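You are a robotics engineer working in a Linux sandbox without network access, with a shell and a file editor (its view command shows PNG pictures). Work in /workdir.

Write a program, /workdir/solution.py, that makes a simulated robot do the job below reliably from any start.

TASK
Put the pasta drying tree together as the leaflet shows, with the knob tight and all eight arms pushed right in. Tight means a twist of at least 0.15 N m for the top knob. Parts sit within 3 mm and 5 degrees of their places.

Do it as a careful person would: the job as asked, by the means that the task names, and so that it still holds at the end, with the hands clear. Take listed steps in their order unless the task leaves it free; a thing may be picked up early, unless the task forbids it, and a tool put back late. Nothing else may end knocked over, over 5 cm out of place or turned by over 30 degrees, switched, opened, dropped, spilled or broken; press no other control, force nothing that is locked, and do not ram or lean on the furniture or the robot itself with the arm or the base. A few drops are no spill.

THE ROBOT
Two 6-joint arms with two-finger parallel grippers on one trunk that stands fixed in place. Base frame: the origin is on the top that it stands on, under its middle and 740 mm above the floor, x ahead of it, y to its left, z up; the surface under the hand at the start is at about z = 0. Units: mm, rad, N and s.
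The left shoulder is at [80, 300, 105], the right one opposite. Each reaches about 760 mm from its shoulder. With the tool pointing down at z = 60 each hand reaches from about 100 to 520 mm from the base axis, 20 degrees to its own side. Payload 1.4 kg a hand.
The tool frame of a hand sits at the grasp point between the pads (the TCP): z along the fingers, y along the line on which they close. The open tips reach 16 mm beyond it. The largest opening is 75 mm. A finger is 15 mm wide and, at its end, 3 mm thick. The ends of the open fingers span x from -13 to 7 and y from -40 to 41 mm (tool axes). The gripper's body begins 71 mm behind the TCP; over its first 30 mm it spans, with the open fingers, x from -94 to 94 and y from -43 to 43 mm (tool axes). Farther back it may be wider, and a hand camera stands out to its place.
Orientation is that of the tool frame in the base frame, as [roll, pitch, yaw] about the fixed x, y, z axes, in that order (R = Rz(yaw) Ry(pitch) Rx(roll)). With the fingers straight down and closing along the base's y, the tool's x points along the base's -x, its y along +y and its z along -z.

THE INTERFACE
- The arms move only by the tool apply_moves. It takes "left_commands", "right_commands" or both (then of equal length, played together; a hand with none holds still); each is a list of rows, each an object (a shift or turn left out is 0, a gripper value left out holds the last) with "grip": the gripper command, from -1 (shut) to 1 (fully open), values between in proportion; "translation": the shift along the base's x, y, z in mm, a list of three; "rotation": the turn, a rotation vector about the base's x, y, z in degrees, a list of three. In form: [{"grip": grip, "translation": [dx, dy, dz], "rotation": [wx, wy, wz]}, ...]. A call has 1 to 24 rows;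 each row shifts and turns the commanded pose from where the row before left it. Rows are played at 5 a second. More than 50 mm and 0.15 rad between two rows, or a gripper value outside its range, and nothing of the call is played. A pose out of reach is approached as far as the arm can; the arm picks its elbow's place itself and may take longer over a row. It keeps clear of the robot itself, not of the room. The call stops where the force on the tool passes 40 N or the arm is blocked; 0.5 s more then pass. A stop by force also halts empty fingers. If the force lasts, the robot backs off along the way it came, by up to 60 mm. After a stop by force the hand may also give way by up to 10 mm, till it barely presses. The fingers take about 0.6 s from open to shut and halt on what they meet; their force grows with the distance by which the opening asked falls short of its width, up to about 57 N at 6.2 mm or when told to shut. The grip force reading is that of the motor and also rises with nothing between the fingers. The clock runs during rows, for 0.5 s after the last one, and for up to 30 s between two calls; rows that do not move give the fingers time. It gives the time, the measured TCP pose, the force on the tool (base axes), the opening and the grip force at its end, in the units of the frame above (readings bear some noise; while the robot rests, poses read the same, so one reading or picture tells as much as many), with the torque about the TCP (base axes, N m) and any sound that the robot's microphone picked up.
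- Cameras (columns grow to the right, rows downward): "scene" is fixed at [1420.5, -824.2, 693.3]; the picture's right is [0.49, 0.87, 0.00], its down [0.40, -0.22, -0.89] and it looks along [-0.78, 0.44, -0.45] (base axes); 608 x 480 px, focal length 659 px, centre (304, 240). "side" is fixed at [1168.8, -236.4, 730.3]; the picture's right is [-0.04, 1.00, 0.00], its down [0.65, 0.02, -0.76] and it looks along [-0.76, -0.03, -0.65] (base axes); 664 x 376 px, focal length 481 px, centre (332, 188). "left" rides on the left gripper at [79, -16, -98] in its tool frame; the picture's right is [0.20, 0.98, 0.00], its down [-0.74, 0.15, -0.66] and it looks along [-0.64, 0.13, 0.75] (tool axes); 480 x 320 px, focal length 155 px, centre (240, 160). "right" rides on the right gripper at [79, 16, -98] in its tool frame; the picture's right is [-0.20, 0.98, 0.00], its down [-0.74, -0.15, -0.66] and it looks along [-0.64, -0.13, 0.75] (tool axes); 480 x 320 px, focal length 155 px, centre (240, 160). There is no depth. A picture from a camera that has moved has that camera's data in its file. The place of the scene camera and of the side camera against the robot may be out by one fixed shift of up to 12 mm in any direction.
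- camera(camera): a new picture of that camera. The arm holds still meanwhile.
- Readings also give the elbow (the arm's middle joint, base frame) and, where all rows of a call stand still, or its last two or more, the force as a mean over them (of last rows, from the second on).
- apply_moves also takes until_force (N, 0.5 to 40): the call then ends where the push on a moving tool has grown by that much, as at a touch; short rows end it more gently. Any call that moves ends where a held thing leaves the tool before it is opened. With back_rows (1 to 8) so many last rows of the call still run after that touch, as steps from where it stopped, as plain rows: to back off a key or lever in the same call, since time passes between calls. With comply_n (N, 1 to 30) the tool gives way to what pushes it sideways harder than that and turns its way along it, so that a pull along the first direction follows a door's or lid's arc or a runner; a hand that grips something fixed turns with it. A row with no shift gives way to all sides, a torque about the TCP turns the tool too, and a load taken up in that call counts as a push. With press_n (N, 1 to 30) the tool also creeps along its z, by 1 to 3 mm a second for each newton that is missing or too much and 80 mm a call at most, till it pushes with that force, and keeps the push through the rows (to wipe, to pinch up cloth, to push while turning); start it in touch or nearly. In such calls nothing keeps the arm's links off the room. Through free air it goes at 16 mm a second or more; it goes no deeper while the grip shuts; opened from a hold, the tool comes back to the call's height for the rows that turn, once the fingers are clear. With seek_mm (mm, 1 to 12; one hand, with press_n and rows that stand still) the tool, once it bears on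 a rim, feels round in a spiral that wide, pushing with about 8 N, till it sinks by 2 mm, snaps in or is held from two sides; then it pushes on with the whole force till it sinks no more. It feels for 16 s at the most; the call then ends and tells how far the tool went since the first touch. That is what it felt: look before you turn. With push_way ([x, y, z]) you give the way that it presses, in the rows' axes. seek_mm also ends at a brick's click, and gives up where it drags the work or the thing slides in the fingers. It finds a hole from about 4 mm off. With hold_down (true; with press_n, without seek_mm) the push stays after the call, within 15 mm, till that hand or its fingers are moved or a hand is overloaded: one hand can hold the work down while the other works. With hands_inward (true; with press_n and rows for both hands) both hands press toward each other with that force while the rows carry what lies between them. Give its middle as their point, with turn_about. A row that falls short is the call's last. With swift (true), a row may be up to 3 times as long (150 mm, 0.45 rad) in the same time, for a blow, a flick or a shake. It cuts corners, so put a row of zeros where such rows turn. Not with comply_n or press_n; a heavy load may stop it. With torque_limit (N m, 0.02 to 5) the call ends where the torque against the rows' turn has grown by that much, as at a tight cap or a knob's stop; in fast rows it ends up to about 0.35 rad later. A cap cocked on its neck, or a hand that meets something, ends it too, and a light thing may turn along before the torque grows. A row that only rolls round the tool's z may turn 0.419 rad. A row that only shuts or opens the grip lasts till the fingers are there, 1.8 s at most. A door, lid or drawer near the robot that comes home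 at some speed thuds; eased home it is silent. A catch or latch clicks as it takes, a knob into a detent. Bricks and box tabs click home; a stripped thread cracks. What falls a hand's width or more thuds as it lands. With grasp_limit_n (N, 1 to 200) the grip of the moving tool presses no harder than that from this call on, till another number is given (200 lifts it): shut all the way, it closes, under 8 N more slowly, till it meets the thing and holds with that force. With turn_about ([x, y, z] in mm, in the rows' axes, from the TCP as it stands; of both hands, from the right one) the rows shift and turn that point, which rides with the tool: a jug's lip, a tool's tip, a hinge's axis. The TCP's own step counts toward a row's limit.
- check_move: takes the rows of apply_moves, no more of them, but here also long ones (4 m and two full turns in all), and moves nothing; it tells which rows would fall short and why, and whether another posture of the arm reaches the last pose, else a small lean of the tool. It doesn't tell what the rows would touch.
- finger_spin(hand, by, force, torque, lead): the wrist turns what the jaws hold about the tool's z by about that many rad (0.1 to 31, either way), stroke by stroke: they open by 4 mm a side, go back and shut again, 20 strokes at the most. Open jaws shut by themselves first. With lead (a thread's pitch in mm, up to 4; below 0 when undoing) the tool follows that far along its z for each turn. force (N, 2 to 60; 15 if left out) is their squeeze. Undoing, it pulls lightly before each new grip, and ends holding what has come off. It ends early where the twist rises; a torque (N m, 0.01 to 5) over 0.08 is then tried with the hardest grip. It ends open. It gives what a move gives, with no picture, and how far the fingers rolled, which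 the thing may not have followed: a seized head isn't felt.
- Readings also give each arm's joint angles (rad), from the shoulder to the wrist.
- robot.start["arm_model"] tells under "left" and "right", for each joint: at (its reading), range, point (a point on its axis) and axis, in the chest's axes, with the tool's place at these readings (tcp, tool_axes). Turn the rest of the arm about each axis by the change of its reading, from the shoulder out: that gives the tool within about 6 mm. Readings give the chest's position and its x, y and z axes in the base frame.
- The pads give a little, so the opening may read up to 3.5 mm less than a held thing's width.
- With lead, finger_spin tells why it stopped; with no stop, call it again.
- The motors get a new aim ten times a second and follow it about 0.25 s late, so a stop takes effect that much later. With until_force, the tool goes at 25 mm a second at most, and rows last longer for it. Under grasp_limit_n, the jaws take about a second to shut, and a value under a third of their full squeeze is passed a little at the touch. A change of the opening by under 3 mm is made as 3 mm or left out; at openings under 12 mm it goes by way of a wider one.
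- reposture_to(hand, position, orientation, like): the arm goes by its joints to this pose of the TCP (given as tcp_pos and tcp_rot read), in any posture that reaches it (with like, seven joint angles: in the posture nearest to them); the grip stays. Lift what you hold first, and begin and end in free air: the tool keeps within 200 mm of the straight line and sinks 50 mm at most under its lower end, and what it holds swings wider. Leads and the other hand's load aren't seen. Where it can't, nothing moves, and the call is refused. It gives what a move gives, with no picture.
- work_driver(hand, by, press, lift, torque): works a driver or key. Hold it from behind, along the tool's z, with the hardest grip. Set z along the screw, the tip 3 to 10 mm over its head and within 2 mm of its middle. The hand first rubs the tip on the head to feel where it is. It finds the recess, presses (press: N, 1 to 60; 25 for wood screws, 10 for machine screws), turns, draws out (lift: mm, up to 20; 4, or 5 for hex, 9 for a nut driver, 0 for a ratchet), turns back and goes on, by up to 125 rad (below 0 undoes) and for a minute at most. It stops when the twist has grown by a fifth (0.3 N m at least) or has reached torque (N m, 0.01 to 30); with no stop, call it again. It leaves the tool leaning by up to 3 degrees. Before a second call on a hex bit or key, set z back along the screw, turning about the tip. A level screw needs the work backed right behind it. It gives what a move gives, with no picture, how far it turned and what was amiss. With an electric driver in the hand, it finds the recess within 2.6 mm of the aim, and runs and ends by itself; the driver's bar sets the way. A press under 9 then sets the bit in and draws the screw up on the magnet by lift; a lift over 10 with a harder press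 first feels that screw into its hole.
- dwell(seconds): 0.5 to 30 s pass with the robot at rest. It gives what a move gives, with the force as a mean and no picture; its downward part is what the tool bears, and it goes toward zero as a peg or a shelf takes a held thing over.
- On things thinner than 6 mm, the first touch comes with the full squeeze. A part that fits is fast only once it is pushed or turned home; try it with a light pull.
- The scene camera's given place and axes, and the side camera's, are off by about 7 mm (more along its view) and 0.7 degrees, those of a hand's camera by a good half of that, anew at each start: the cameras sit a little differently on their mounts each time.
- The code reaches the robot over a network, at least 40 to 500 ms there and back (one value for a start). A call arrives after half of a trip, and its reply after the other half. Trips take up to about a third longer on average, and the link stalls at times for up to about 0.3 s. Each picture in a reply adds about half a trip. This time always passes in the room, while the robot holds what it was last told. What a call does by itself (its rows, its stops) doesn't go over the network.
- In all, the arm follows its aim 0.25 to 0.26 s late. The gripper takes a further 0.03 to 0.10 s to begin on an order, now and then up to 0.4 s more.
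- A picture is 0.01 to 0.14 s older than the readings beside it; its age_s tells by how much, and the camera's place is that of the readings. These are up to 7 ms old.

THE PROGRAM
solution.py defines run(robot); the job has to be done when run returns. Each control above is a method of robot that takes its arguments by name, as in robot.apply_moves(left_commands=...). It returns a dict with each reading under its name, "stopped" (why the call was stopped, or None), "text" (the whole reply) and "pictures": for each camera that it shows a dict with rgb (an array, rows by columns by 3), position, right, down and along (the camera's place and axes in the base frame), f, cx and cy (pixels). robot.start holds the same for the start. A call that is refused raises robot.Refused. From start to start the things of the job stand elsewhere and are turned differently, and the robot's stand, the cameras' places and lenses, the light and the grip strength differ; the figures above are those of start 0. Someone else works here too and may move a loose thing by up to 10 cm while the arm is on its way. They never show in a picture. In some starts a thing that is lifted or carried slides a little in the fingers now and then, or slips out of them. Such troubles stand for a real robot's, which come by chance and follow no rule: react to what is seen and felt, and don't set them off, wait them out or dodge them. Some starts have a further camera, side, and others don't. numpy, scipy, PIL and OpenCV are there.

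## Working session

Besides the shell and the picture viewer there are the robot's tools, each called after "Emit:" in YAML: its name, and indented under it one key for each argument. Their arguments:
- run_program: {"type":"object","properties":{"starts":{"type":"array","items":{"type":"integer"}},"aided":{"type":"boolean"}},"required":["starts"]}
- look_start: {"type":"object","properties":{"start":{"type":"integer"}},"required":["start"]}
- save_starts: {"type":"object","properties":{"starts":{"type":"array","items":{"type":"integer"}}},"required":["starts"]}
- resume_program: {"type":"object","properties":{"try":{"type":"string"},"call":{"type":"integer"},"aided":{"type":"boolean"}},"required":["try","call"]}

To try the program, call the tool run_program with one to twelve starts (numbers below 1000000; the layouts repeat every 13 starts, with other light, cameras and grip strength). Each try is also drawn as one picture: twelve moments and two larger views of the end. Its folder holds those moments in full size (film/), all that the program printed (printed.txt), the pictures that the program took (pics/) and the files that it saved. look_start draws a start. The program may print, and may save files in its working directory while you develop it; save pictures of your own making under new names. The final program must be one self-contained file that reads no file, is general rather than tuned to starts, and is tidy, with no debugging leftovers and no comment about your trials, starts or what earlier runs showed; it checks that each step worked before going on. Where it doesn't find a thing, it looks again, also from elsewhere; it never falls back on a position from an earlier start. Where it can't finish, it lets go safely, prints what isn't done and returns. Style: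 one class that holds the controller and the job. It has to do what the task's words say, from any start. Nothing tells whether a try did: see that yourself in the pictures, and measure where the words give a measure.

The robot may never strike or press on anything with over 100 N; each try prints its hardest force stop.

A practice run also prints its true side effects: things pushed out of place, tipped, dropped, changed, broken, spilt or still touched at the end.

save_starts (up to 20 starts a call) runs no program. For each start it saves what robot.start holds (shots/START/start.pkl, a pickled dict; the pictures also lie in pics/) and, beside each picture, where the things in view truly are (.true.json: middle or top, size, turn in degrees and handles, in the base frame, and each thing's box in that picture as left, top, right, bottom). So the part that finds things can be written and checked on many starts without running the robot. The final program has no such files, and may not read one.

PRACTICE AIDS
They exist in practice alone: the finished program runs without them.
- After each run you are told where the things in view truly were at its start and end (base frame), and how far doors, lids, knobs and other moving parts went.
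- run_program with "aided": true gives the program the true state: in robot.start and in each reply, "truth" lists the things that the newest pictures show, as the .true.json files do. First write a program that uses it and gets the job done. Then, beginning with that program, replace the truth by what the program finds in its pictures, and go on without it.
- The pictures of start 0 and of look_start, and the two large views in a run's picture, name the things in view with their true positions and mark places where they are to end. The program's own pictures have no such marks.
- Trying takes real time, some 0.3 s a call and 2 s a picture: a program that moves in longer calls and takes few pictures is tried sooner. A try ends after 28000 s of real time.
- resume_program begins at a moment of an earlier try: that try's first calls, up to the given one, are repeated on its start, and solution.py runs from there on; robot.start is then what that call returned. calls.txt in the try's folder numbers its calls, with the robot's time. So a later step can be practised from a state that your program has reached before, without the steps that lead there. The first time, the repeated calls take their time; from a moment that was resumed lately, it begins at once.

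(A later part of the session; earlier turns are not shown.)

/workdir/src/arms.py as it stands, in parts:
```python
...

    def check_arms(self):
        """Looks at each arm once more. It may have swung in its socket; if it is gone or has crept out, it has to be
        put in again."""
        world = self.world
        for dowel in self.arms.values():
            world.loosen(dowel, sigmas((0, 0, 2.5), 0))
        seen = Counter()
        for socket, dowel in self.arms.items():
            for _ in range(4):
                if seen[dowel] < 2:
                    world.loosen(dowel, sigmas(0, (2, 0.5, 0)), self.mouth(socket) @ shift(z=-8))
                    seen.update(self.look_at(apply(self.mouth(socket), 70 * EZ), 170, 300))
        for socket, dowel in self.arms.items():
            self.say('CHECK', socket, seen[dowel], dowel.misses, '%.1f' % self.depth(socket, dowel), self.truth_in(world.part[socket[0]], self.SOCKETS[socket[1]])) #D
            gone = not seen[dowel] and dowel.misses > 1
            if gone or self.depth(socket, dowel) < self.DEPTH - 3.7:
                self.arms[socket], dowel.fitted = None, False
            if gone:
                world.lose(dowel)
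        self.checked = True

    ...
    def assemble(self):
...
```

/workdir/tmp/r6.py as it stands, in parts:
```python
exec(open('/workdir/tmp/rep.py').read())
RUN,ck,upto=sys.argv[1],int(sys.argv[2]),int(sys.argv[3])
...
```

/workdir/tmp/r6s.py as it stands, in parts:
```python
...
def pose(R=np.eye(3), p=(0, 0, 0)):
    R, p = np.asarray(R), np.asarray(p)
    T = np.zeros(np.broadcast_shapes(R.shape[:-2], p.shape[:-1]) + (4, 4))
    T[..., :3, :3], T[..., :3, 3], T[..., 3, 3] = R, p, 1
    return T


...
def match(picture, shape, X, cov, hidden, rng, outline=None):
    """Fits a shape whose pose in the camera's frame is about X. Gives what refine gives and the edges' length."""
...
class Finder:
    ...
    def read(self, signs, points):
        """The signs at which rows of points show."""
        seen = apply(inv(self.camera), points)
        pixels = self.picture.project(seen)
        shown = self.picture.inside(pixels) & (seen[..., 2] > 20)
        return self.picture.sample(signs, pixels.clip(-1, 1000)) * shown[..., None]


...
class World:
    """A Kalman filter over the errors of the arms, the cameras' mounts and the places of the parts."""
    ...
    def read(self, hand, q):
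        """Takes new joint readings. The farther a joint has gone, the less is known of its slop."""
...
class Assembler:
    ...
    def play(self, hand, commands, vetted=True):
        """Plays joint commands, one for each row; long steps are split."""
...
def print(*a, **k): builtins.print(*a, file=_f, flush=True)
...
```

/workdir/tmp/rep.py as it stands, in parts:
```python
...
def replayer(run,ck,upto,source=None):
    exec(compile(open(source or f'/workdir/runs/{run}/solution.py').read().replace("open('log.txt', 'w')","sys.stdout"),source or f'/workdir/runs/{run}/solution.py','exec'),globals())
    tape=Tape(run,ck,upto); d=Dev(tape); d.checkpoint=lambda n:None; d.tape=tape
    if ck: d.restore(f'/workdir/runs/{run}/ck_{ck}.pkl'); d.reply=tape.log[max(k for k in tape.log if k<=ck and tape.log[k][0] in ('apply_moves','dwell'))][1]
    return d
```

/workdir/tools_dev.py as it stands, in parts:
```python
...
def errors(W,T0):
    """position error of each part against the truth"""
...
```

View /workdir/tmp/m.png

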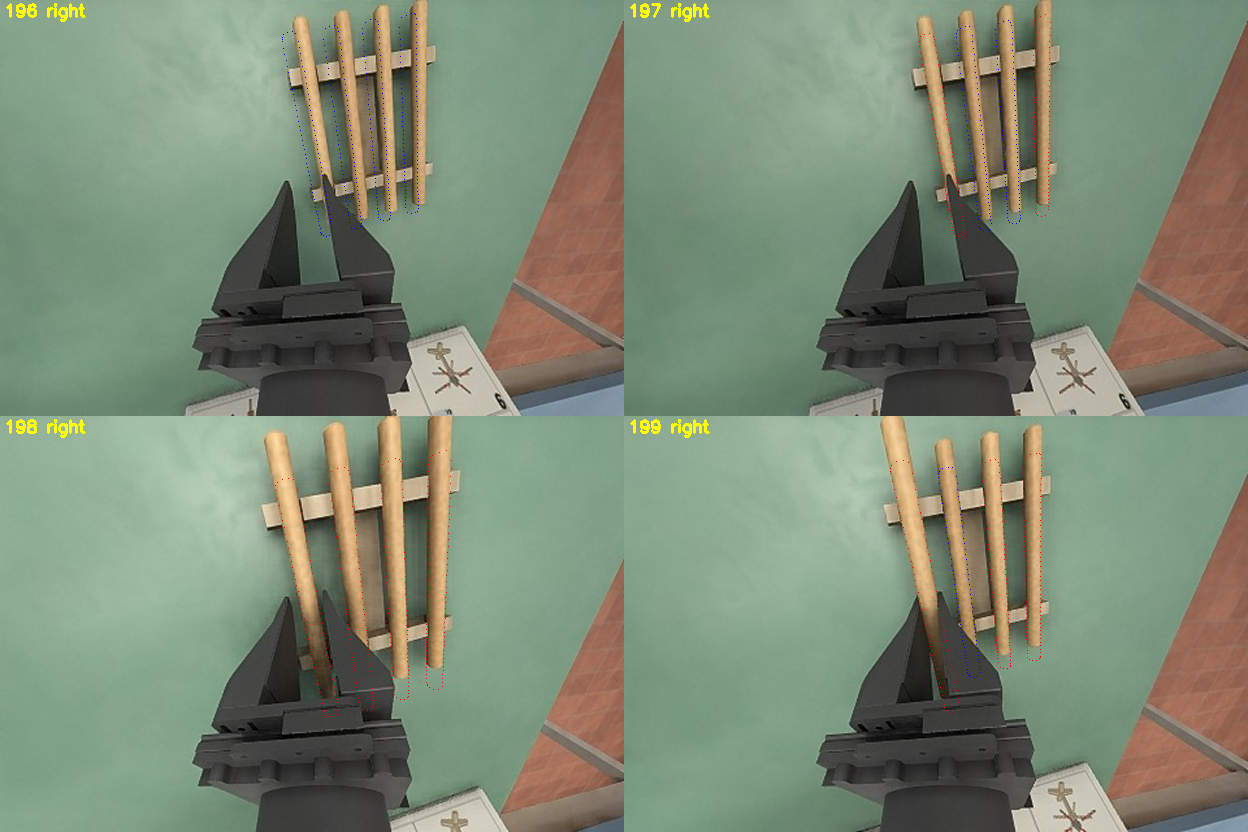

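```bash
cd /workdir && df -h . | tail -1; mkdir -p tmp/ds && cat > tmp/dump.py <<'E'
# dump.py RUN : replays the arms phase and keeps the filter's state before each picture of interest
exec(open('/workdir/tmp/rep.py').read())
import io, contextlib, re as _re
RUN_=sys.argv[1]
ck=[int(m.group(1)) for l in open(f'/workdir/runs/{RUN_}/log.txt') if (m:=_re.match(r'\[(\d+) .*STEP push in arm 1 1',l))]
if not ck: sys.exit()
d=replayer(RUN_,ck[0],10**6); out=[]; orig=World.see
def state(W):
    idx={b:i for i,b in enumerate(W.bodies)}
    return dict(cov=W.cov.copy(),errors={k:v.copy() for k,v in W.errors.items()},joints=dict(W.joints),opening=dict(W.opening),table_tones=dict(W.table_tones),calibrations=dict(W.calibrations),
      bodies=[dict(pose=b.pose.copy(),parent=idx.get(b.parent,b.parent) if not isinstance(b.parent,str) else b.parent,play=b.play.copy(),found=b.found,fitted=b.fitted,strayed=b.strayed,haunts=b.haunts,misses=b.misses) for b in W.bodies])
def see(W,name,picture):
    f=sys._getframe(); names=[]; part=None
    while f:
        names.append(f.f_code.co_name)
        if f.f_code.co_name=='take': part=f.f_locals['part']; names.append('hover' if 'tool' not in f.f_locals else 'grasp')
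        if f.f_code.co_name=='plant': part=f.f_locals['dowel']
        if f.f_code.co_name=='pick': part=f.f_locals['part']
        f=f.f_back
    tag=next((t for t in ('hover','grasp','confirm','centre','push','insert','check_arms') if t in names),None) or ('lifted' if 'pick' in names else 'examine' if 'examine' in names and 'plant' in names else 'released' if 'plant' in names else None)
    keep=tag in ('hover','grasp','confirm','centre','check_arms','lifted','examine','released')
    rec=dict(tag=tag,cam=name,n=d.tape.n,file=d.tape.files[d.tape.order[d.tape.n]],part=part and W.bodies.index(part),state=state(W) if keep else None,arms={k:v and W.bodies.index(v) for k,v in d.arms.items()})
    r=orig(W,name,picture)
    if part: rec['after']=part.pose.copy()
    if tag: out.append(rec)
    return r
World.see=see
buf=io.StringIO()
try:
    with contextlib.redirect_stdout(buf): d.assemble()
except Stop as e: print('stop',e)
except KeyError as e: print('end',e)
pickle.dump(out,open(f'/workdir/tmp/ds/{RUN_}.pkl','wb')); print(RUN_,len(out),d.tape.n,flush=True)
E
(for s in 045_start80 045_start76 045_start75 045_start73 045_start78 045_start81 045_start82 045_start83 045_start84 045_start87 044_start69 044_start74 044_start72 044_start65; do echo $s; done | xargs -P2 -n1 ./py tmp/dump.py > tmp/dump.txt 2>&1 &) ; sleep 150; cat tmp/dump.txt; sed -n 1,130p src/shapes.py
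```

```text
/dev/vda        252G   15G   67G  18% /
[558 #0 t=0] STEP push in arm 1 1
[611 #0 t=0] STEP push in arm 1 1
[611 #0 t=0] PAIR ('pale hub', 0) 0 3.4 [ 7.  5.  7.  8. 11.  4.  5. 10.]
[558 #0 t=0] PAIR ('pale hub', 1) 3 4.7 [11.  7. 13. 10. 27.  8. 12. 10.]
[611 #0 t=0] FETCH dowel direct 3.4 left detour inf None
[611 #0 t=0] TAKE left dowel [ -0.     3.76   1.37  83.74  83.74 -58.64] [-37.6    3.93 131.09  42.92  19.64 -97.18]
[558 #0 t=0] FETCH dowel direct 4.7 left detour inf None
[558 #0 t=0] TAKE left dowel [ -0.     3.76   1.37  83.74  83.74 -58.64] [-81.9   13.98 119.28  53.38 -18.86  70.07]
[615 #1 t=1367] hover [-0.08 -0.19 -0.06 -0.02  0.01 -0.01] [0.35 0.53 0.45 0.14 0.26 0.28]
[618 #2 t=1372] at grasp [ 2.2  -2.05  0.04  0.12  0.16  0.08]
[622 #3 t=1382] lifted 11.2 [ 1.16  0.36 -0.11 -0.07 -2.17  0.08] [0.29 0.91 0.74 1.02 0.31 0.53]
[624 #4 t=1387]    event left nudged rack (0.54, 296) (0.78, 270) [ 8.84  3.88 -0.    0.    0.    0.89]
[563 #2 t=1368] hover [-0.79 -9.41  3.6  -0.12 -0.8   0.35] [0.35 1.92 0.99 1.62 0.3  0.29]
[566 #3 t=1374] at grasp [ 1.26 -0.18 -1.53  0.26  0.16 -0.4 ]
[569 #4 t=1380]    event left nudged rack (0.39, 924) (0.75, 930) [-9.4  -3.96  0.08  0.    0.03  0.07]
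[569 #4 t=1380] lifted 11.1 [ 1.5  -0.08 -1.58  0.04  0.29 -0.08] [0.27 1.24 0.83 1.36 0.29 0.53]
[575 #7 t=1393] PLANT left ('pale hub', 1) ['left', 'right'] [  3.84  -1.19 -24.98] [-65.76 -23.1  156.03 -42.67  22.64  90.5 ]
[582 #9 t=1414]   centred 0.5
[629 #6 t=1399] PLANT left ('pale hub', 0) ['left', 'right'] [  8.14   0.71 -32.92] [-23.21  14.97  84.01  38.49  26.01 -82.62]
[586 #11 t=1421]   pushed [ 0.13 -0.03  5.01] 
[586 #11 t=1421]    given -0.5
[637 #8 t=1410]   centred 0.7
[592 #13 t=1430]   pushed [ 0.04 -0.07  5.36] 
[592 #13 t=1430]    given 5.8
[641 #10 t=1417]   pushed [-2.31  0.33 -1.95] 
[641 #10 t=1417]    given 5.1
[598 #15 t=1438]   pushed [0.33 0.15 5.45] 
[598 #15 t=1438]    given 9.6
[647 #12 t=1426]   pushed [-0.47 -0.45 -1.77] 
[647 #12 t=1426]    given 8.5
[604 #17 t=1447]   pushed [ 0.22 -0.03  5.45] 
[604 #17 t=1447]    given 12.6
[653 #14 t=1434]   pushed [-1.77 -1.98 -1.78] 
[653 #14 t=1434]    given 9.3
[610 #19 t=1456]   pushed [0.42 0.37 5.6 ] 
[610 #19 t=1456]    given 13.8
[659 #16 t=1442]   pushed [-1.34 -1.77 -1.66] 
[659 #16 t=1442]    given 9.7
[616 #21 t=1464]   pushed [ 0.2  -0.04  5.68] 
[616 #21 t=1464]    given 17.2
[665 #18 t=1451]   pushed [1.78 1.17 6.14] 
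[665 #18 t=1451]    given 8.5
[622 #23 t=1473]   pushed [ 0.41 -0.22  5.67] 
[622 #23 t=1473]    given 19.3
[671 #20 t=1460]   pushed [ 1.73  1.16 15.73] 
[671 #20 t=1460]    given 5.7
[628 #25 t=1482]   pushed [ 0.46 -0.28  5.75] 
[628 #25 t=1482]    given 20.8
[677 #22 t=1468]   pushed [ 1.83  0.48 15.63] 
[677 #22 t=1468]    given 9.0
[632 #27 t=1485]   pushed [-0.67 -1.59  5.08] 
[681 #24 t=1473] PLANTED ('pale hub', 0) 17.0 
[681 #24 t=1473] STEP push in arm 2 1
[635 #28 t=1494]    event left nudged dark hub (0.08, 214) (0.99, 153) [-8.29 -6.13 -0.24  1.54 -1.46  0.52]
[636 #29 t=1494]   centred 2.8
[644 #31 t=1512]    event right nudged dark hub (0.53, 258) (0.92, 247) [-1.74 -1.13 -0.04  0.21 -0.46  0.74]
[644 #31 t=1512]    event right nudged collar (0.3, 99) (0.99, 99) [-0.78  0.69 -0.02  0.18 -0.32  0.2 ]
[644 #31 t=1512]   centred 0.2
[648 #33 t=1519]   pushed [0.33 0.34 6.46] 
[648 #33 t=1519]    given -1.5
[654 #35 t=1528]   pushed [0.37 0.34 6.31] 
[654 #35 t=1528]    given 5.5
[660 #37 t=1537]   pushed [0.31 0.01 6.56] 
[660 #37 t=1537]    given 10.1
[666 #39 t=1546]   pushed [ 0.19 -0.6   6.45] 
[666 #39 t=1546]    given 13.5
[672 #41 t=1554]   pushed [ 0.09 -0.67  6.48] 
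[672 #41 t=1554]    given 16.7
[678 #43 t=1563]   pushed [-0.07 -0.83  6.45] 
[678 #43 t=1563]    given 18.6
[684 #45 t=1571]   pushed [-0.01 -0.4   6.45] 
[684 #45 t=1571]    given 20.9
[688 #47 t=1575]   pushed [-0.04 -0.89 -2.32] 
[696 #49 t=1590]   centred 2.4
[704 #51 t=1608]   centred 0.4
[708 #53 t=1615]   pushed [ 0.12 -0.2   5.65] 
[708 #53 t=1615]    given 0.5
[714 #55 t=1624]   pushed [ 0.13 -0.19  8.3 ] 
[714 #55 t=1624]    given 4.5
[720 #57 t=1632]   pushed [ 0.21 -0.09  8.37] 
[720 #57 t=1632]    given 9.8
[726 #59 t=1641]   pushed [ 0.25 -0.15  8.57] 
[726 #59 t=1641]    given 12.3
[732 #61 t=1650]   pushed [ 0.13 -0.64  8.57] 
[732 #61 t=1650]    given 14.4
[738 #63 t=1658]   pushed [-0.11 -0.87  8.51] 
[738 #63 t=1658]    given 17.5
[744 #65 t=1667]   pushed [ 0.02 -0.79  8.63] 
[744 #65 t=1667]    given 20.3
[748 #67 t=1670]    event right nudged dark hub (0.35, 272) (0.92, 233) [22.61 13.18 -1.21 -2.37  3.63  3.82]
[748 #67 t=1670]    event right nudged collar (0.43, 187) (0.82, 133) [ 0.32 -3.07  0.02  0.49  0.58 -0.06]
[748 #67 t=1670]   pushed [-1.4  -2.82  8.23] 
[749 #67 t=1674] FAILURE an arm doesn't go right in
[749 #67 t=1674] STEP push in arm 1 2
[763 #74 t=1706] PLANT left ('pale hub', 0) ['left', 'right'] [  2.98   0.16 -30.24] [-51.28 -16.04 151.94 -46.37 -28.29 -89.3 ]
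[681 #24 t=1473] PAIR ('pale hub', 2) 1 7.0 [ 4.  7.  8. 11.  4.  5. 10.]
[770 #76 t=1727]   centred 2.3
[773 #78 t=1734]   centred 1.4
[778 #80 t=1751]   centred 0.9
[681 #24 t=1473] FETCH dowel direct 7.0 left detour inf None
[681 #24 t=1473] TAKE left dowel [  0.     7.97  -0.7   65.59 -65.59  71.58] [-71.16  10.14 117.8   55.75  -3.76  49.57]
[781 #82 t=1758]   pushed [ 0.26 -0.25  4.72] 
[781 #82 t=1758]    given 0.4
[785 #84 t=1766]   pushed [ 0.46 -0.53  7.79] 
[785 #84 t=1766]    given 4.6
[789 #86 t=1774]   pushed [ 0.24 -0.25  7.77] 
[789 #86 t=1774]    given 8.1
[793 #88 t=1782]   pushed [ 0.33 -0.46  7.74] 
[793 #88 t=1782]    given 9.7
[797 #90 t=1790]   pushed [ 0.27 -0.12  7.73] 
[797 #90 t=1790]    given 11.2
[801 #92 t=1797]   pushed [ 0.23 -0.16  7.65] 
[801 #92 t=1797]    given 13.9
[806 #94 t=1806]   pushed [0.26 0.02 7.57] 
[806 #94 t=1806]    given 15.3
[810 #96 t=1814]   pushed [ 0.25 -0.11  7.6 ] 
[810 #96 t=1814]    given 16.7
[814 #98 t=1822]   pushed [0.32 0.09 7.64] 
[814 #98 t=1822]    given 18.7
[819 #100 t=1830]   pushed [0.25 0.01 7.66] 
[819 #100 t=1830]    given 20.0
[822 #102 t=1833]   pushed [-0.52  0.44  7.11] 
[828 #104 t=1853]    event right nudged dark hub (0.27, 402) (0.92, 426) [-4.54  4.58 -0.1  -0.84 -1.34  0.25]
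[828 #104 t=1853]    event right nudged knob (0.26, 227) (0.85, 240) [ 0.43 -0.24  0.06 -0.83  0.53 -0.1 ]
[828 #104 t=1853]   centred 2.1
[832 #106 t=1865]   centred 4.0
[836 #108 t=1877]   centred 1.0
[839 #110 t=1883]   pushed [-0.18  0.08  5.56] 
[839 #110 t=1883]    given 0.1
[842 #111 t=1891]    event left nudged lower foot (0.55, 121) (0.85, 161) [ 0.51 -3.95 -0.    0.   -0.    1.14]
[843 #112 t=1891]   pushed [-0.18 -0.12  7.02] 
[843 #112 t=1891]    given 4.5
[847 #114 t=1899]   pushed [-0.13  0.03  8.5 ] 
[847 #114 t=1899]    given 8.7
[852 #116 t=1908]   pushed [ 0.06 -0.27  8.66] 
[852 #116 t=1908]    given 10.3
[857 #118 t=1916]   pushed [-0.29  0.22  8.63] 
[857 #118 t=1916]    given 12.4
[862 #120 t=1924]   pushed [-0.33 -0.13  8.76] 
[862 #120 t=1924]    given 14.3
[868 #122 t=1933]   pushed [-0.21  0.11  8.72] 
[868 #122 t=1933]    given 15.5
[874 #124 t=1941]   pushed [-0.41  0.02  8.81] 
[874 #124 t=1941]    given 17.1
[880 #126 t=1950]   pushed [-0.37  0.16  8.86] 
[880 #126 t=1950]    given 18.1
[886 #128 t=1958]   pushed [-0.36  0.31  8.9 ] 
[886 #128 t=1958]    given 19.5
[891 #130 t=1966]   pushed [-0.45  0.47  8.87] 
[891 #130 t=1966]    given 21.3
[893 #131 t=1970]    event left nudged post (0.12, 101) (0.76, 297) [ 0.3  -0.09 -0.01  0.73  3.27  0.33]
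[894 #132 t=1970]    event right nudged pale hub (0.59, 128) (0.78, 120) [ 7.83  6.19 -0.09 -1.03  1.41  0.85]
[894 #132 t=1970]   pushed [-2.21 -7.05 15.81] 
[898 #134 t=1979]    event right nudged dark hub (0.4, 419) (0.85, 361) [-17.8    2.3   -0.68  -0.8   -3.78   0.52]
[898 #134 t=1979]    event right nudged knob (0.26, 227) (0.8, 212) [ 0.12 -0.4   0.02 -0.81  0.47 -0.14]
[898 #134 t=1979]   centred 6.8
[903 #136 t=1996]   centred 4.5
[907 #138 t=2008]   centred 0.9
[910 #140 t=2015]   pushed [0.01 0.5  5.22] 
[910 #140 t=2015]    given 0.2
[914 #142 t=2023]   pushed [-0.12 -0.02  9.32] 
[914 #142 t=2023]    given 1.5
[918 #144 t=2031]   pushed [ 0.14 -0.2   9.31] 
[918 #144 t=2031]    given 7.9
[924 #146 t=2040]   pushed [ 0.04 -0.24  9.52] 
[924 #146 t=2040]    given 9.2
[930 #148 t=2048]   pushed [-0.2  -0.47  9.66] 
[930 #148 t=2048]    given 10.4
[936 #150 t=2057]   pushed [ 0.02 -0.25  9.83] 
[936 #150 t=2057]    given 11.3
[942 #152 t=2065]   pushed [ 0.07 -0.01  9.91] 
[942 #152 t=2065]    given 13.0
[948 #154 t=2074]   pushed [0.03 0.08 9.91] 
[948 #154 t=2074]    given 15.3
[954 #156 t=2082]   pushed [-0.    0.1  10.01] 
[954 #156 t=2082]    given 16.6
[959 #158 t=2091]   pushed [-0.06  0.36 10.02] 
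[959 #158 t=2091]    given 17.9
[965 #160 t=2099]   pushed [0.09 0.49 9.96] 
[965 #160 t=2099]    given 20.9
[969 #162 t=2103]    event right nudged knob (0.19, 165) (0.77, 214) [ 8.08  7.39 -0.01 -1.6   1.25 -0.06]
[969 #162 t=2103]   pushed [-2.76 -0.67  8.88] 
[970 #162 t=2107] FAILURE an arm doesn't go right in
[970 #162 t=2107] STEP push in arm 1 3
[975 #163 t=2120]    event scene nudged lower foot (0.56, 99) (0.91, 98) [ 0.93  3.67 -0.    0.    0.   -1.39]
[984 #169 t=2137] PLANT left ('pale hub', 1) ['left', 'right'] [  0.48   1.05 -30.01] [-53.2   -7.38 145.13 -47.81  51.57  89.89]
[991 #171 t=2158]   centred 1.7
[994 #173 t=2164]   centred 2.2
[997 #175 t=2171]   centred 1.4
[1000 #177 t=2177]   pushed [ 0.26 -0.01  5.12] 
[1000 #177 t=2177]    given 0.5
[1004 #179 t=2185]   pushed [ 0.35  0.3  11.16] 
[1004 #179 t=2185]    given 2.8
[1008 #181 t=2193]   pushed [ 0.31  0.14 11.07] 
[1008 #181 t=2193]    given 8.0
[1012 #183 t=2201]   pushed [ 0.4   0.16 11.41] 
[1012 #183 t=2201]    given 11.7
[1016 #185 t=2209]   pushed [ 0.43  0.08 11.53] 
[1016 #185 t=2209]    given 12.4
[1020 #187 t=2217]   pushed [ 0.32  0.05 11.55] 
[1020 #187 t=2217]    given 14.2
[1024 #189 t=2225]   pushed [ 0.29  0.03 11.58] 
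[1024 #189 t=2225]    given 16.7
[1028 #191 t=2233]   pushed [ 0.54 -0.23 11.73] 
[1028 #191 t=2233]    given 16.9
[1032 #193 t=2241]   pushed [-0.09 -0.1  11.92] 
[1032 #193 t=2241]    given 19.0
[1036 #195 t=2249]   pushed [ 0.35 -0.05 12.23] 
[1036 #195 t=2249]    given 19.6
[1040 #197 t=2257]   pushed [ 0.46  0.27 12.33] 
[1040 #197 t=2257]    given 21.1
[1043 #199 t=2260]   pushed [-2.95 -6.42 -9.92] 
[689 #25 t=1532] hover [ 0.14 -0.08  0.04  0.02 -0.01 -0.  ] [0.28 0.49 0.38 0.15 0.24 0.27]
[1049 #201 t=2280]   centred 3.5
[692 #26 t=1537] at grasp [ 1.37  1.16  0.08  0.33  0.05 -0.18]
[695 #27 t=1542] lifted 10.9 [ 0.67  0.19 -1.31 -0.03  0.44 -0.05] [0.26 0.86 0.42 0.95 0.29 0.53]
[1054 #203 t=2297]   centred 0.9
[699 #29 t=1547] PLANT left ('pale hub', 2) ['left'] [  3.51  -1.73 -31.79] [-75.95  34.42  61.61  35.33 -41.73  62.25]
[1057 #205 t=2304]   pushed [ 0.34 -0.43 11.7 ] 
[1057 #205 t=2304]    given -8.7
[704 #30 t=1563]   centred 1.7
[1060 #206 t=2312]    event left nudged dowel (0.54, 173) (0.94, 176) [-0.07  2.27 -0.13  4.72  0.65  0.01]
[708 #31 t=1580]   centred 1.4
[1061 #207 t=2312]   pushed [ 0.36 -0.79 11.76] 
[1061 #207 t=2312]    given -8.1
[711 #32 t=1591]   centred 1.1
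[713 #33 t=1597]   pushed [-2.53 -2.38 -0.53] 
[713 #33 t=1597]    given 3.0
[1065 #209 t=2320]   pushed [ 0.01 -0.15 12.43] 
[1065 #209 t=2320]    given -6.0
[716 #34 t=1605]   pushed [ 2.01 -8.    4.08] 
[716 #34 t=1605]    given 3.9
[1068 #210 t=2328]    event left nudged dowel (0.59, 104) (0.9, 105) [-0.06  2.38 -0.12  4.42  0.56  0.01]
[719 #35 t=1612]   pushed [-0.52  5.85 -0.39] 
[719 #35 t=1612]    given 8.8
[1069 #211 t=2328]   pushed [-0.06 -0.94 13.1 ] 
[1069 #211 t=2328]    given -2.0
[722 #36 t=1620]   pushed [-4.06  1.96 -0.51] 
[722 #36 t=1620]    given 9.7
[725 #37 t=1628]   pushed [ 2.79  0.28 -0.13] 
[725 #37 t=1628]    given 10.2
[1073 #213 t=2337]   pushed [ 0.52  0.75 12.77] 
[1073 #213 t=2337]    given 4.2
[727 #38 t=1630]   pushed [ 8.71 -0.28 -9.11] 
[732 #39 t=1649]   centred 0.6
[1076 #214 t=2345]    event left nudged dark hub (0.54, 112) (0.83, 112) [-1.56 11.3  -0.29 -1.91 -0.24 -1.53]
[734 #40 t=1655]   pushed [-6.36 -1.24 -0.55] 
[734 #40 t=1655]    given 2.0
[1077 #215 t=2345]   pushed [ 0.52 -0.09 11.57] 
[1077 #215 t=2345]    given 12.7
[737 #41 t=1662]   pushed [ 0.15  1.04 -0.58] 
[737 #41 t=1662]    given 7.2
[1080 #216 t=2354]    event left nudged post (0.39, 185) (1.0, 105) [-3.17 -6.22  0.36 -1.29  0.91 -0.19]
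[740 #42 t=1670]   pushed [0.24 0.11 0.47] 
[740 #42 t=1670]    given 8.4
[1081 #217 t=2354]   pushed [ 0.31 -0.28 12.14] 
[1081 #217 t=2354]    given 18.8
[743 #43 t=1677]   pushed [ 1.4  -1.45  3.95] 
[743 #43 t=1677]    given 8.2
[746 #44 t=1684]   pushed [ 1.4  -2.22  9.54] 
[746 #44 t=1684]    given 8.2
[1085 #219 t=2362]   pushed [ 0.86  0.28 12.76] 
[1085 #219 t=2362]    given 20.5
[749 #45 t=1692]   pushed [ 0.8  -2.16 16.81] 
[749 #45 t=1692]    given 7.5
[752 #46 t=1696] PLANTED ('pale hub', 2) 17.2 
[752 #46 t=1696] STEP push in arm 3 1
[1088 #221 t=2366]   pushed [ -2.43  -1.74 -19.37] 
[1094 #223 t=2385]   centred 0.4
[1097 #225 t=2392]   pushed [0.7  0.72 7.08] 
[1097 #225 t=2392]    given -0.1
[1101 #227 t=2400]   pushed [1.83 1.29 7.73] 
[1101 #227 t=2400]    given 3.6
[1108 #229 t=2411]    event right nudged pale hub (0.34, 178) (0.82, 94) [ -9.89 -23.2   -0.67   3.93  -1.94   0.47]
[1108 #229 t=2411]    event right nudged upper foot (0.09, 241) (0.84, 276) [ 2.62 -9.26 -0.11  0.    0.   -0.21]
[1108 #229 t=2411]    event right nudged dowel (0.59, 345) (0.83, 403) [-0.65  1.93  3.24  3.07 -2.62 -0.19]
[1108 #229 t=2411]   pushed [-19.56  -1.96  -1.33] 
[1108 #229 t=2411]    given 31.3
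[1112 #231 t=2415]    event right nudged dark hub (0.38, 469) (0.76, 538) [18.35 14.91 -1.18 -3.04  3.95  0.88]
[1112 #231 t=2415]    event right nudged knob (0.27, 277) (0.83, 311) [ 0.08 -0.35  0.02 -0.17  0.04 -0.02]
[1112 #231 t=2415]    event right nudged pale hub (0.51, 270) (0.93, 210) [-0.52 -0.36  0.06 -0.2  -0.24 -0.29]
[1112 #231 t=2415]   pushed [-9.32 -3.51  3.51] 
[1113 #231 t=2419] FAILURE an arm doesn't go right in
[1113 #231 t=2419] STEP push in arm 1 4
  | 1116 apply_moves stopped in row 19 (left hand): the held thing left the tool; the commanded pose is now the measured one ["  | 1116 apply_moves stopped in row 19 (left hand): the held thing left the tool; the commanded pose is now the measured one ['heard: thud, thud, thud', 'stopped in row 19 (left hand): the held thing left the tool; the commanded pose is now the measured one']"]
[1123 #237 t=2432]    event side nudged rack (0.55, 316) (0.75, 318) [ 7.57  0.19 -0.    0.    0.    0.38]
[1125 #239 t=2432] SEARCH lower foot [ 400. -100.    0.] False
[752 #46 t=1696] PAIR ('pale hub', 1) 7 4.5 [ 4. 11.  8.  4.  5.  8.]
[1131 #242 t=2451] SEARCH lower foot [ 400. -300.    0.] False
[752 #46 t=1696] FETCH dowel direct 4.5 right detour inf None
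[752 #46 t=1696] TAKE right dowel [  1.95   7.26  -2.74  45.46 -59.24  64.92] [-17.95  46.07  70.66  43.98 -16.12 103.4 ]
< truncated lines 293-426 >
...03  2.91] 
[1168 #182 t=2355]    given 11.8
[1174 #184 t=2363]   pushed [-0.15  0.    3.01] 
[1174 #184 t=2363]    given 11.8
[1180 #186 t=2372]   pushed [-0.17  0.1   2.93] 
[1180 #186 t=2372]    given 12.2
[1186 #188 t=2380]   pushed [-0.18  0.06  2.94] 
[1186 #188 t=2380]    given 12.3
[1192 #190 t=2389]   pushed [-0.12  0.03  2.91] 
[1192 #190 t=2389]    given 12.7
[1175 #271 t=2548] SEARCH lower foot [ 600. -500.    0.] False
[1200 #192 t=2400]   pushed [ 0.5  -0.08 -7.2 ] 
[1208 #194 t=2414]   centred 0.6
[1212 #196 t=2421]   pushed [-0.01  0.15 -1.77] 
[1212 #196 t=2421]    given 5.0
[1218 #198 t=2429]   pushed [-0.11  0.08  0.54] 
[1218 #198 t=2429]    given 6.8
[1224 #200 t=2438]   pushed [-0.09  0.    4.46] 
[1224 #200 t=2438]    given 8.6
[1230 #202 t=2446]   pushed [-0.01 -0.11  4.48] 
[1230 #202 t=2446]    given 10.2
[1236 #204 t=2455]   pushed [-0.12 -0.01  4.59] 
[1236 #204 t=2455]    given 10.4
[1242 #206 t=2463]   pushed [-0.05 -0.07  4.61] 
[1242 #206 t=2463]    given 10.7
[1248 #208 t=2472]   pushed [-0.06 -0.05  4.57] 
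[1248 #208 t=2472]    given 12.3
[1254 #210 t=2480]   pushed [-0.18  0.03  4.6 ] 
[1254 #210 t=2480]    given 12.1
[1259 #212 t=2488]   pushed [-0.09  0.06  4.48] 
[1259 #212 t=2488]    given 12.3
[1264 #214 t=2497]   pushed [-0.19  0.08  4.51] 
[1264 #214 t=2497]    given 12.5
[1269 #216 t=2505]   pushed [-0.18  0.01  4.48] 
[1269 #216 t=2505]    given 12.5
[1276 #218 t=2515]   pushed [ 0.2  -0.18 -7.19] 
[1277 #218 t=2519] FAILURE an arm doesn't go right in
[1277 #218 t=2519] STEP push in arm 3 3
[1182 #274 t=2566] SEARCH lower foot [  0. 100.   0.] False
[1186 #277 t=2572] SEARCH lower foot [ 800. -300.    0.] False
[1283 #219 t=2536]    event scene nudged dowel (0.31, 104) (0.85, 108) [ 2.7   4.13  5.5  -1.85  1.73 -0.25]
[1191 #280 t=2585] SEARCH lower foot [ 800. -500.    0.] False
[1284 #220 t=2536]    event side nudged dowel (0.58, 128) (1.0, 128) [ 0.89 -5.02  2.47  2.1   0.58  0.33]
[1196 #283 t=2596] SEARCH lower foot [-200. -300.    0.] False
[1196 #283 t=2596] SEARCH lower foot [ 600. -700.    0.] False
[1293 #225 t=2555] PLANT right ('pale hub', 1) ['right', 'left'] [ -0.97   0.15 -31.32] [ 66.83 -16.07 114.21  40.34  25.59 -84.49]
[1200 #286 t=2601] FAILURE the lower foot isn't to be found
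[1200 #286 t=2601] STEP push in arm 1 5
[1298 #227 t=2565]   centred 0.8
[1301 #229 t=2572]   pushed [0.67 0.33 2.82] 
[1301 #229 t=2572]    given 0.4
[1305 #231 t=2580]   pushed [0.3  0.17 5.78] 
[1305 #231 t=2580]    given 2.4
[1309 #233 t=2588]   pushed [0.4  0.08 5.69] 
[1309 #233 t=2588]    given 8.0
[1313 #235 t=2596]   pushed [0.05 0.12 5.86] 
[1313 #235 t=2596]    given 8.8
[1317 #237 t=2604]    event left nudged dark hub (0.55, 82) (0.81, 105) [-0.34 -6.38  0.03  0.78 -0.15 -0.56]
[1317 #237 t=2604]   pushed [-0.4   4.3   1.75] 
[1317 #237 t=2604]    given 14.6
[1216 #298 t=2619] SEARCH lower foot [ 400. -100.    0.] False
[1322 #239 t=2613]   pushed [ 0.38 -0.87  6.17] 
[1322 #239 t=2613]    given 10.2
[1326 #241 t=2621]   pushed [ 0.   -0.07  6.32] 
[1326 #241 t=2621]    given 11.2
[1330 #243 t=2629]   pushed [ 0.13 -0.01  6.4 ] 
[1330 #243 t=2629]    given 11.0
[1334 #245 t=2637]    event left nudged dark hub (0.5, 57) (0.78, 108) [ 9.71 -3.55 -0.22  0.73  1.6   1.08]
[1334 #245 t=2637]   pushed [ 0.24  8.02 10.12] 
[1334 #245 t=2637]    given 9.4
[1340 #247 t=2645]   pushed [0.31 0.18 6.13] 
[1340 #247 t=2645]    given 15.3
[1345 #249 t=2654]   pushed [ 0.08 -0.45  6.98] 
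[1345 #249 t=2654]    given 15.2
[1350 #251 t=2664]    event left nudged pale hub (0.49, 420) (0.88, 412) [ 0.84  0.55 -0.03 -0.44  0.47 -0.23]
[1350 #251 t=2664]   pushed [ 0.99 -0.07  3.43] 
[1355 #253 t=2678]    event left nudged pale hub (0.14, 427) (0.77, 438) [ 4.13 -6.9  -0.39  2.06  1.39  0.02]
[1355 #253 t=2678]    event left nudged post (0.28, 248) (0.93, 244) [ 1.08  0.35 -0.02  0.51 -0.9  -0.42]
[1355 #253 t=2678]    event left nudged collar (0.23, 132) (0.9, 123) [ 3.45  3.03  0.01 -0.82  0.49  0.03]
[1355 #253 t=2678]    event left nudged dowel (0.27, 556) (1.0, 535) [ 0.14 -0.91 -0.32  0.03  0.05  0.12]
[1355 #253 t=2678]   centred 6.2
[1360 #255 t=2696]   centred 0.1
[1222 #301 t=2640] SEARCH lower foot [ 400. -300.    0.] False
[1363 #257 t=2702]   pushed [-0.07  0.33  4.8 ] 
[1363 #257 t=2702]    given -0.2
[1367 #259 t=2710]   pushed [0.14 0.21 4.73] 
[1367 #259 t=2710]    given 5.0
[1371 #261 t=2719]   pushed [0.08 0.57 4.73] 
[1371 #261 t=2719]    given 8.9
[1375 #263 t=2727]   pushed [-0.    0.41  4.84] 
[1375 #263 t=2727]    given 10.0
[1379 #265 t=2735]   pushed [-0.02  0.65  4.71] 
[1379 #265 t=2735]    given 10.6
[1383 #267 t=2743]   pushed [-0.11  0.48  4.92] 
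[1383 #267 t=2743]    given 11.1
[1387 #269 t=2751]   pushed [-0.06  0.67  4.93] 
[1387 #269 t=2751]    given 11.3
[1391 #271 t=2759]   pushed [ 0.04 -0.15  5.24] 
[1391 #271 t=2759]    given 13.6
[1395 #273 t=2767]   pushed [ 0.03 -0.03  5.32] 
[1395 #273 t=2767]    given 14.1
[1399 #275 t=2775]   pushed [-0.1  -0.14  5.31] 
[1399 #275 t=2775]    given 14.3
[1403 #277 t=2783]   pushed [0.04 0.22 5.25] 
[1403 #277 t=2783]    given 15.0
[1407 #278 t=2793]    event right nudged pale hub (0.32, 53) (0.77, 233) [-2.2  18.31 -0.56 -4.14 -0.21 -0.09]
[1408 #279 t=2793]   pushed [ 0.78 -0.04  0.37] 
[1412 #281 t=2802]   centred 0.5
[1415 #283 t=2808]   pushed [-0.28  0.2  -5.78] 
[1415 #283 t=2808]    given 9.6
[1419 #285 t=2816]   pushed [ 0.36  0.63 -0.3 ] 
[1419 #285 t=2816]    given 7.3
[1423 #287 t=2824]   pushed [0.11 0.99 1.6 ] 
[1423 #287 t=2824]    given 10.5
[1427 #289 t=2832]   pushed [-0.    0.02  1.94] 
[1427 #289 t=2832]    given 12.9
[1431 #291 t=2840]   pushed [-0.11  0.22  2.02] 
[1431 #291 t=2840]    given 12.9
[1435 #293 t=2848]   pushed [0.01 0.28 1.95] 
[1435 #293 t=2848]    given 13.0
[1439 #295 t=2856]   pushed [0.08 0.28 1.99] 
[1439 #295 t=2856]    given 13.6
[1443 #297 t=2864]   pushed [0.02 0.11 2.11] 
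[1443 #297 t=2864]    given 13.9
[1447 #299 t=2872]   pushed [0.03 0.25 1.97] 
[1447 #299 t=2872]    given 13.7
[1451 #301 t=2880]   pushed [0.09 0.25 1.92] 
[1451 #301 t=2880]    given 14.4
[1455 #303 t=2888]   pushed [0.06 0.16 2.  ] 
[1455 #303 t=2888]    given 14.3
[1229 #306 t=2662] SEARCH lower foot [ 200. -100.    0.] False
[1460 #305 t=2898]   pushed [  0.76   0.14 -10.32] 
[1461 #305 t=2902] FAILURE an arm doesn't go right in
[1461 #305 t=2902] STEP push in arm 3 4
[1477 #312 t=2936] PLANT right ('pale hub', 1) ['right', 'left'] [ -0.72   1.66 -30.82] [ 63.76  -7.48  99.96  59.24  21.25 -86.6 ]
[1482 #314 t=2946]   centred 0.4
[1486 #316 t=2953]   pushed [ 0.36  0.02 -1.03] 
[1486 #316 t=2953]    given 5.9
[1491 #318 t=2962]   pushed [0.18 0.08 3.59] 
[1491 #318 t=2962]    given 6.7
[1497 #320 t=2970]   pushed [-0.    0.16  3.67] 
[1497 #320 t=2970]    given 8.3
[1503 #322 t=2979]   pushed [-0.02  0.04  3.71] 
[1503 #322 t=2979]    given 10.4
[1509 #324 t=2988]   pushed [0.06 0.09 3.81] 
[1509 #324 t=2988]    given 10.8
[1515 #326 t=2996]   pushed [-0.03  0.13  3.89] 
[1515 #326 t=2996]    given 12.0
[1520 #328 t=3004]    event left nudged rack (0.6, 256) (0.78, 232) [ 9.64  5.94 -0.    0.    0.    0.3 ]
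[1520 #328 t=3004]   pushed [0.17 0.13 3.87] 
[1520 #328 t=3004]    given 12.3
[1525 #330 t=3013]   pushed [0.18 0.14 3.98] 
[1525 #330 t=3013]    given 12.5
[1529 #332 t=3021]   pushed [0.17 0.19 3.92] 
[1529 #332 t=3021]    given 12.8
[1533 #334 t=3029]   pushed [0.11 0.26 3.91] 
[1533 #334 t=3029]    given 13.4
[1537 #336 t=3037]   pushed [0.27 0.29 3.9 ] 
[1537 #336 t=3037]    given 13.2
[1542 #338 t=3047]   pushed [ 0.87  0.4  -0.21] 


# ---------------------------------------------------------------- models of the parts

class Shape:
    """A thing's model in its own frame: edges to match, solids that hide, boxes and balls that collide."""

    STEP = 2.0

    def __init__(self, colour, weight=0.0, symmetries=np.eye(4)[None]):
        self.colour, self.weight, self.symmetries = colour, weight, symmetries
        self.solids, self.cones, self.edges, self.boxes, self.balls = [], [], [], [], []
        self.rests, self.grasps, self.creases = [], [], True

    def solid(self, lo, hi, cuts=()):
        """A box, cut by further planes (normal, offset)."""
        planes = [(*n, d) for n, d in zip(np.vstack([np.eye(3), -np.eye(3)]), [*hi, *(-np.array(lo, float))])]
        self.solids.append(np.array(planes + [(*unit(n), d / norm(n)) for n, d in cuts]))

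    def block(self, lo, hi):
        """A box that collides, filled with balls for when it is carried."""
        lo, hi = np.array(lo, float), np.array(hi, float)
        self.boxes.append([(lo + hi) / 2, (hi - lo) / 2])
        r = min(hi - lo) / 2
        counts = np.ceil((hi - lo - 2 * r) / (1.5 * r)).astype(int) + 1
        self.balls += [(*p, r) for p in zip(*grid(*[np.linspace(a + r, b - r, n) for a, b, n in zip(lo, hi, counts)]))]

    def edge(self, a, b, n1, n2):
        a, b = np.array(a, float), np.array(b, float)
        n = max(1, int(norm(b - a) / self.STEP + 0.37))
        self.edges += [[a + s * (b - a), (b - a) / n, unit(n1), unit(n2)] for s in (np.arange(n) + 0.5) / n]

    def square(self, T, half, hole=False):
        """The rim of a square face, or of a square hole, that looks along T's z axis."""
        for side in T @ rz(circle(4)):
            self.edge(*apply(side, [(half, -half, 0), (half, half, 0)]), T[:3, 2], side[:3, 0] * (-1 if hole else 1))

    def bar(self, half, z0, z1, ends=(True, True)):
        """A square bar along z."""
        self.solid((-half, -half, z0), (half, half, z1))
        self.block((-half, -half, z0), (half, half, z1))
        for T in rz(circle(4)):
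            self.edge(*apply(T, [(half, half, z0), (half, half, z1)]), T[:3, 0], T[:3, 1])
        for end, T in zip(ends, (shift(z=z0) @ rx(np.pi), shift(z=z1))):
            if end:
                self.square(T, half)

    def rim(self, T, radius, n1, n2):
        """A circle about T's z axis; the normals beside it are given as (outward, along z)."""
        n = int(2 * np.pi * radius / self.STEP) // 4 * 4 + 4
        for R in (T @ rz(circle(n)))[:, :3, :3]:
            self.edges.append([T[:3, 3] + radius * R[:, 0], R[:, 1] * 2 * np.pi * radius / n,
                               R @ unit([n1[0], 0, n1[1]]), R @ unit([n2[0], 0, n2[1]])])

    def turned(self, profile):
        """A turned body, given by (radius, z) from bottom to top."""
        steps = list(zip(profile, profile[1:]))
        normals = [(0, -1)] + [(b[1] - a[1], a[0] - b[0]) for a, b in steps] + [(0, 1)]
        for (r, z), n1, n2 in zip(profile, normals, normals[1:]):
            self.rim(shift(z=z), r, n1, n2)
        for (r0, z0), (r1, z1) in steps:
            self.cones.append((r0, z0, r1, z1))
            slope, r = (r0 - r1) / (z1 - z0), max(r0, r1)
            self.solid((-r, -r, z0), (r, r, z1),
                       [((np.cos(a), np.sin(a), slope), 0.97 * r0 + slope * z0) for a in circle(10)])
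        r = max(r for r, _ in profile)
        self.block((-r, -r, profile[0][1]), (r, r, profile[-1][1]))

    def pinch(self, width, places, frame=np.eye(4), depths=(5, 0, -4, -8), angles=range(0, 360, 5), skew=0):
        """Grasps that close along the frame's y axis, coming from angles round it. A place is (point, cost). If the
        fingers come askew, they turn the part square as they close."""
        for point, extra in places:
            for angle, depth in zip(*grid(angles, depths)):
                T, square = pose(p=point) @ rz(np.array([skew, 0])) @ frame @ ry(angle * DEG) @ shift(z=depth)
                self.grasps.append((T, width, extra + max(0, -depth) ** 2 / 40 + 30 * abs(skew), inv(T) @ square))

    def leaves_room(self, grasp):
        balls = hand_balls('right', grasp[1] + 16)
        return np.min(to_boxes(apply(grasp[0], balls[:, :3]), self.boxes) - balls[:, 3]) > 3

    def finish(self):
        self.edges = np.reshape(self.edges, (-1, 4, 3))
        self.boxes, self.balls = np.reshape(self.boxes, (-1, 2, 3)), np.reshape(self.balls, (-1, 4))
        size = max(len(s) for s in self.solids)
        self.planes = np.array([np.vstack([s] + [s[:1]] * (size - len(s))) for s in self.solids])
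        points = np.vstack([self.edges[:, 0], self.balls[:, :3]])
        self.middle = (points.min(0) + points.max(0)) / 2
        ends = [self.edges[:, 0] + k * self.edges[:, 1] for k in (0.5, -0.5)]
        ends = np.vstack(ends) if len(self.edges) else box_corners(self.boxes)
        self.corners = ends[ConvexHull(ends.round(1)).vertices]
        self.radius = norm(points - self.middle).max() + (10 if self.creases else 70)
        self.grasps = [np.array(column) for column in zip(*filter(self.leaves_room, self.grasps))]
        self.rests = [moved(T, -apply(T, self.middle) * [1, 1, 0] - apply(T, points)[:, 2].min() * EZ)
                      for T in self.rests]
        return self

    def contours(self, eye):
        """Edge points that face the eye: place, step along the edge, and the outward way (zero at a crease)."""
        P, D, N1, N2 = self.edges.transpose(1, 0, 2)
        view = unit(eye - P)
        f1, f2 = np.sum(N1 * view, 1), np.sum(N2 * view, 1)
        front, back = np.maximum(f1, f2), np.minimum(f1, f2)
        sharp = (np.sum(N1 * N2, 1) < 0.6) & self.creases
        keep = (front > 0) & ((back < 0) | (sharp & (back > 0.12)))
        found = [(P[keep], D[keep], ((N1 + N2) * (back < 0)[:, None])[keep])]
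        for r0, z0, r1, z1 in self.cones:
            c = (r0 + (r1 - r0) / (z1 - z0) * (eye[2] - z0)) / max(norm(eye[:2]), 1e-6)
            if abs(c) < 1:
                n = max(1, int((z1 - z0) / self.STEP + 0.37))
                share = ((np.arange(n) + 0.5) / n)[:, None]
                for a in np.arctan2(eye[1], eye[0]) + np.arccos(c) * np.array([1, -1]):
                    out = np.array([np.cos(a), np.sin(a), 0])
                    start, run = r0 * out + z0 * EZ, (r1 - r0) * out + (z1 - z0) * EZ
                    found.append((start + share * run, np.tile(run / n, (n, 1)), np.tile(out, (n, 1))))
        return [np.vstack(part) for part in zip(*found)]

    def contains(self, points, grow=0.0):
        return np.all(np.tensordot(points, self.planes[..., :3], (1, 2)) < self.planes[..., 3] + grow, 2).any(1)

    def probes(self, rng):
        """Some points inside the shape, and some on its edges, measured from its middle."""
        points = rng.uniform(self.corners.min(0), self.corners.max(0), (400, 3))
        return points[self.contains(points)][:90] - self.middle, rng.choice(self.edges[:, 0], 80) - self.middle

    def hides(self, eye, points, grow=-0.3):
        """Which of the points lie behind or inside this shape, seen from the eye."""
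        hidden = np.zeros(len(points), bool)
        near = to_segment(self.middle[None], eye[None], points)[:, 0] < self.radius + max(grow, 0)
        if near.any():
            normals = self.planes[..., :3]
```

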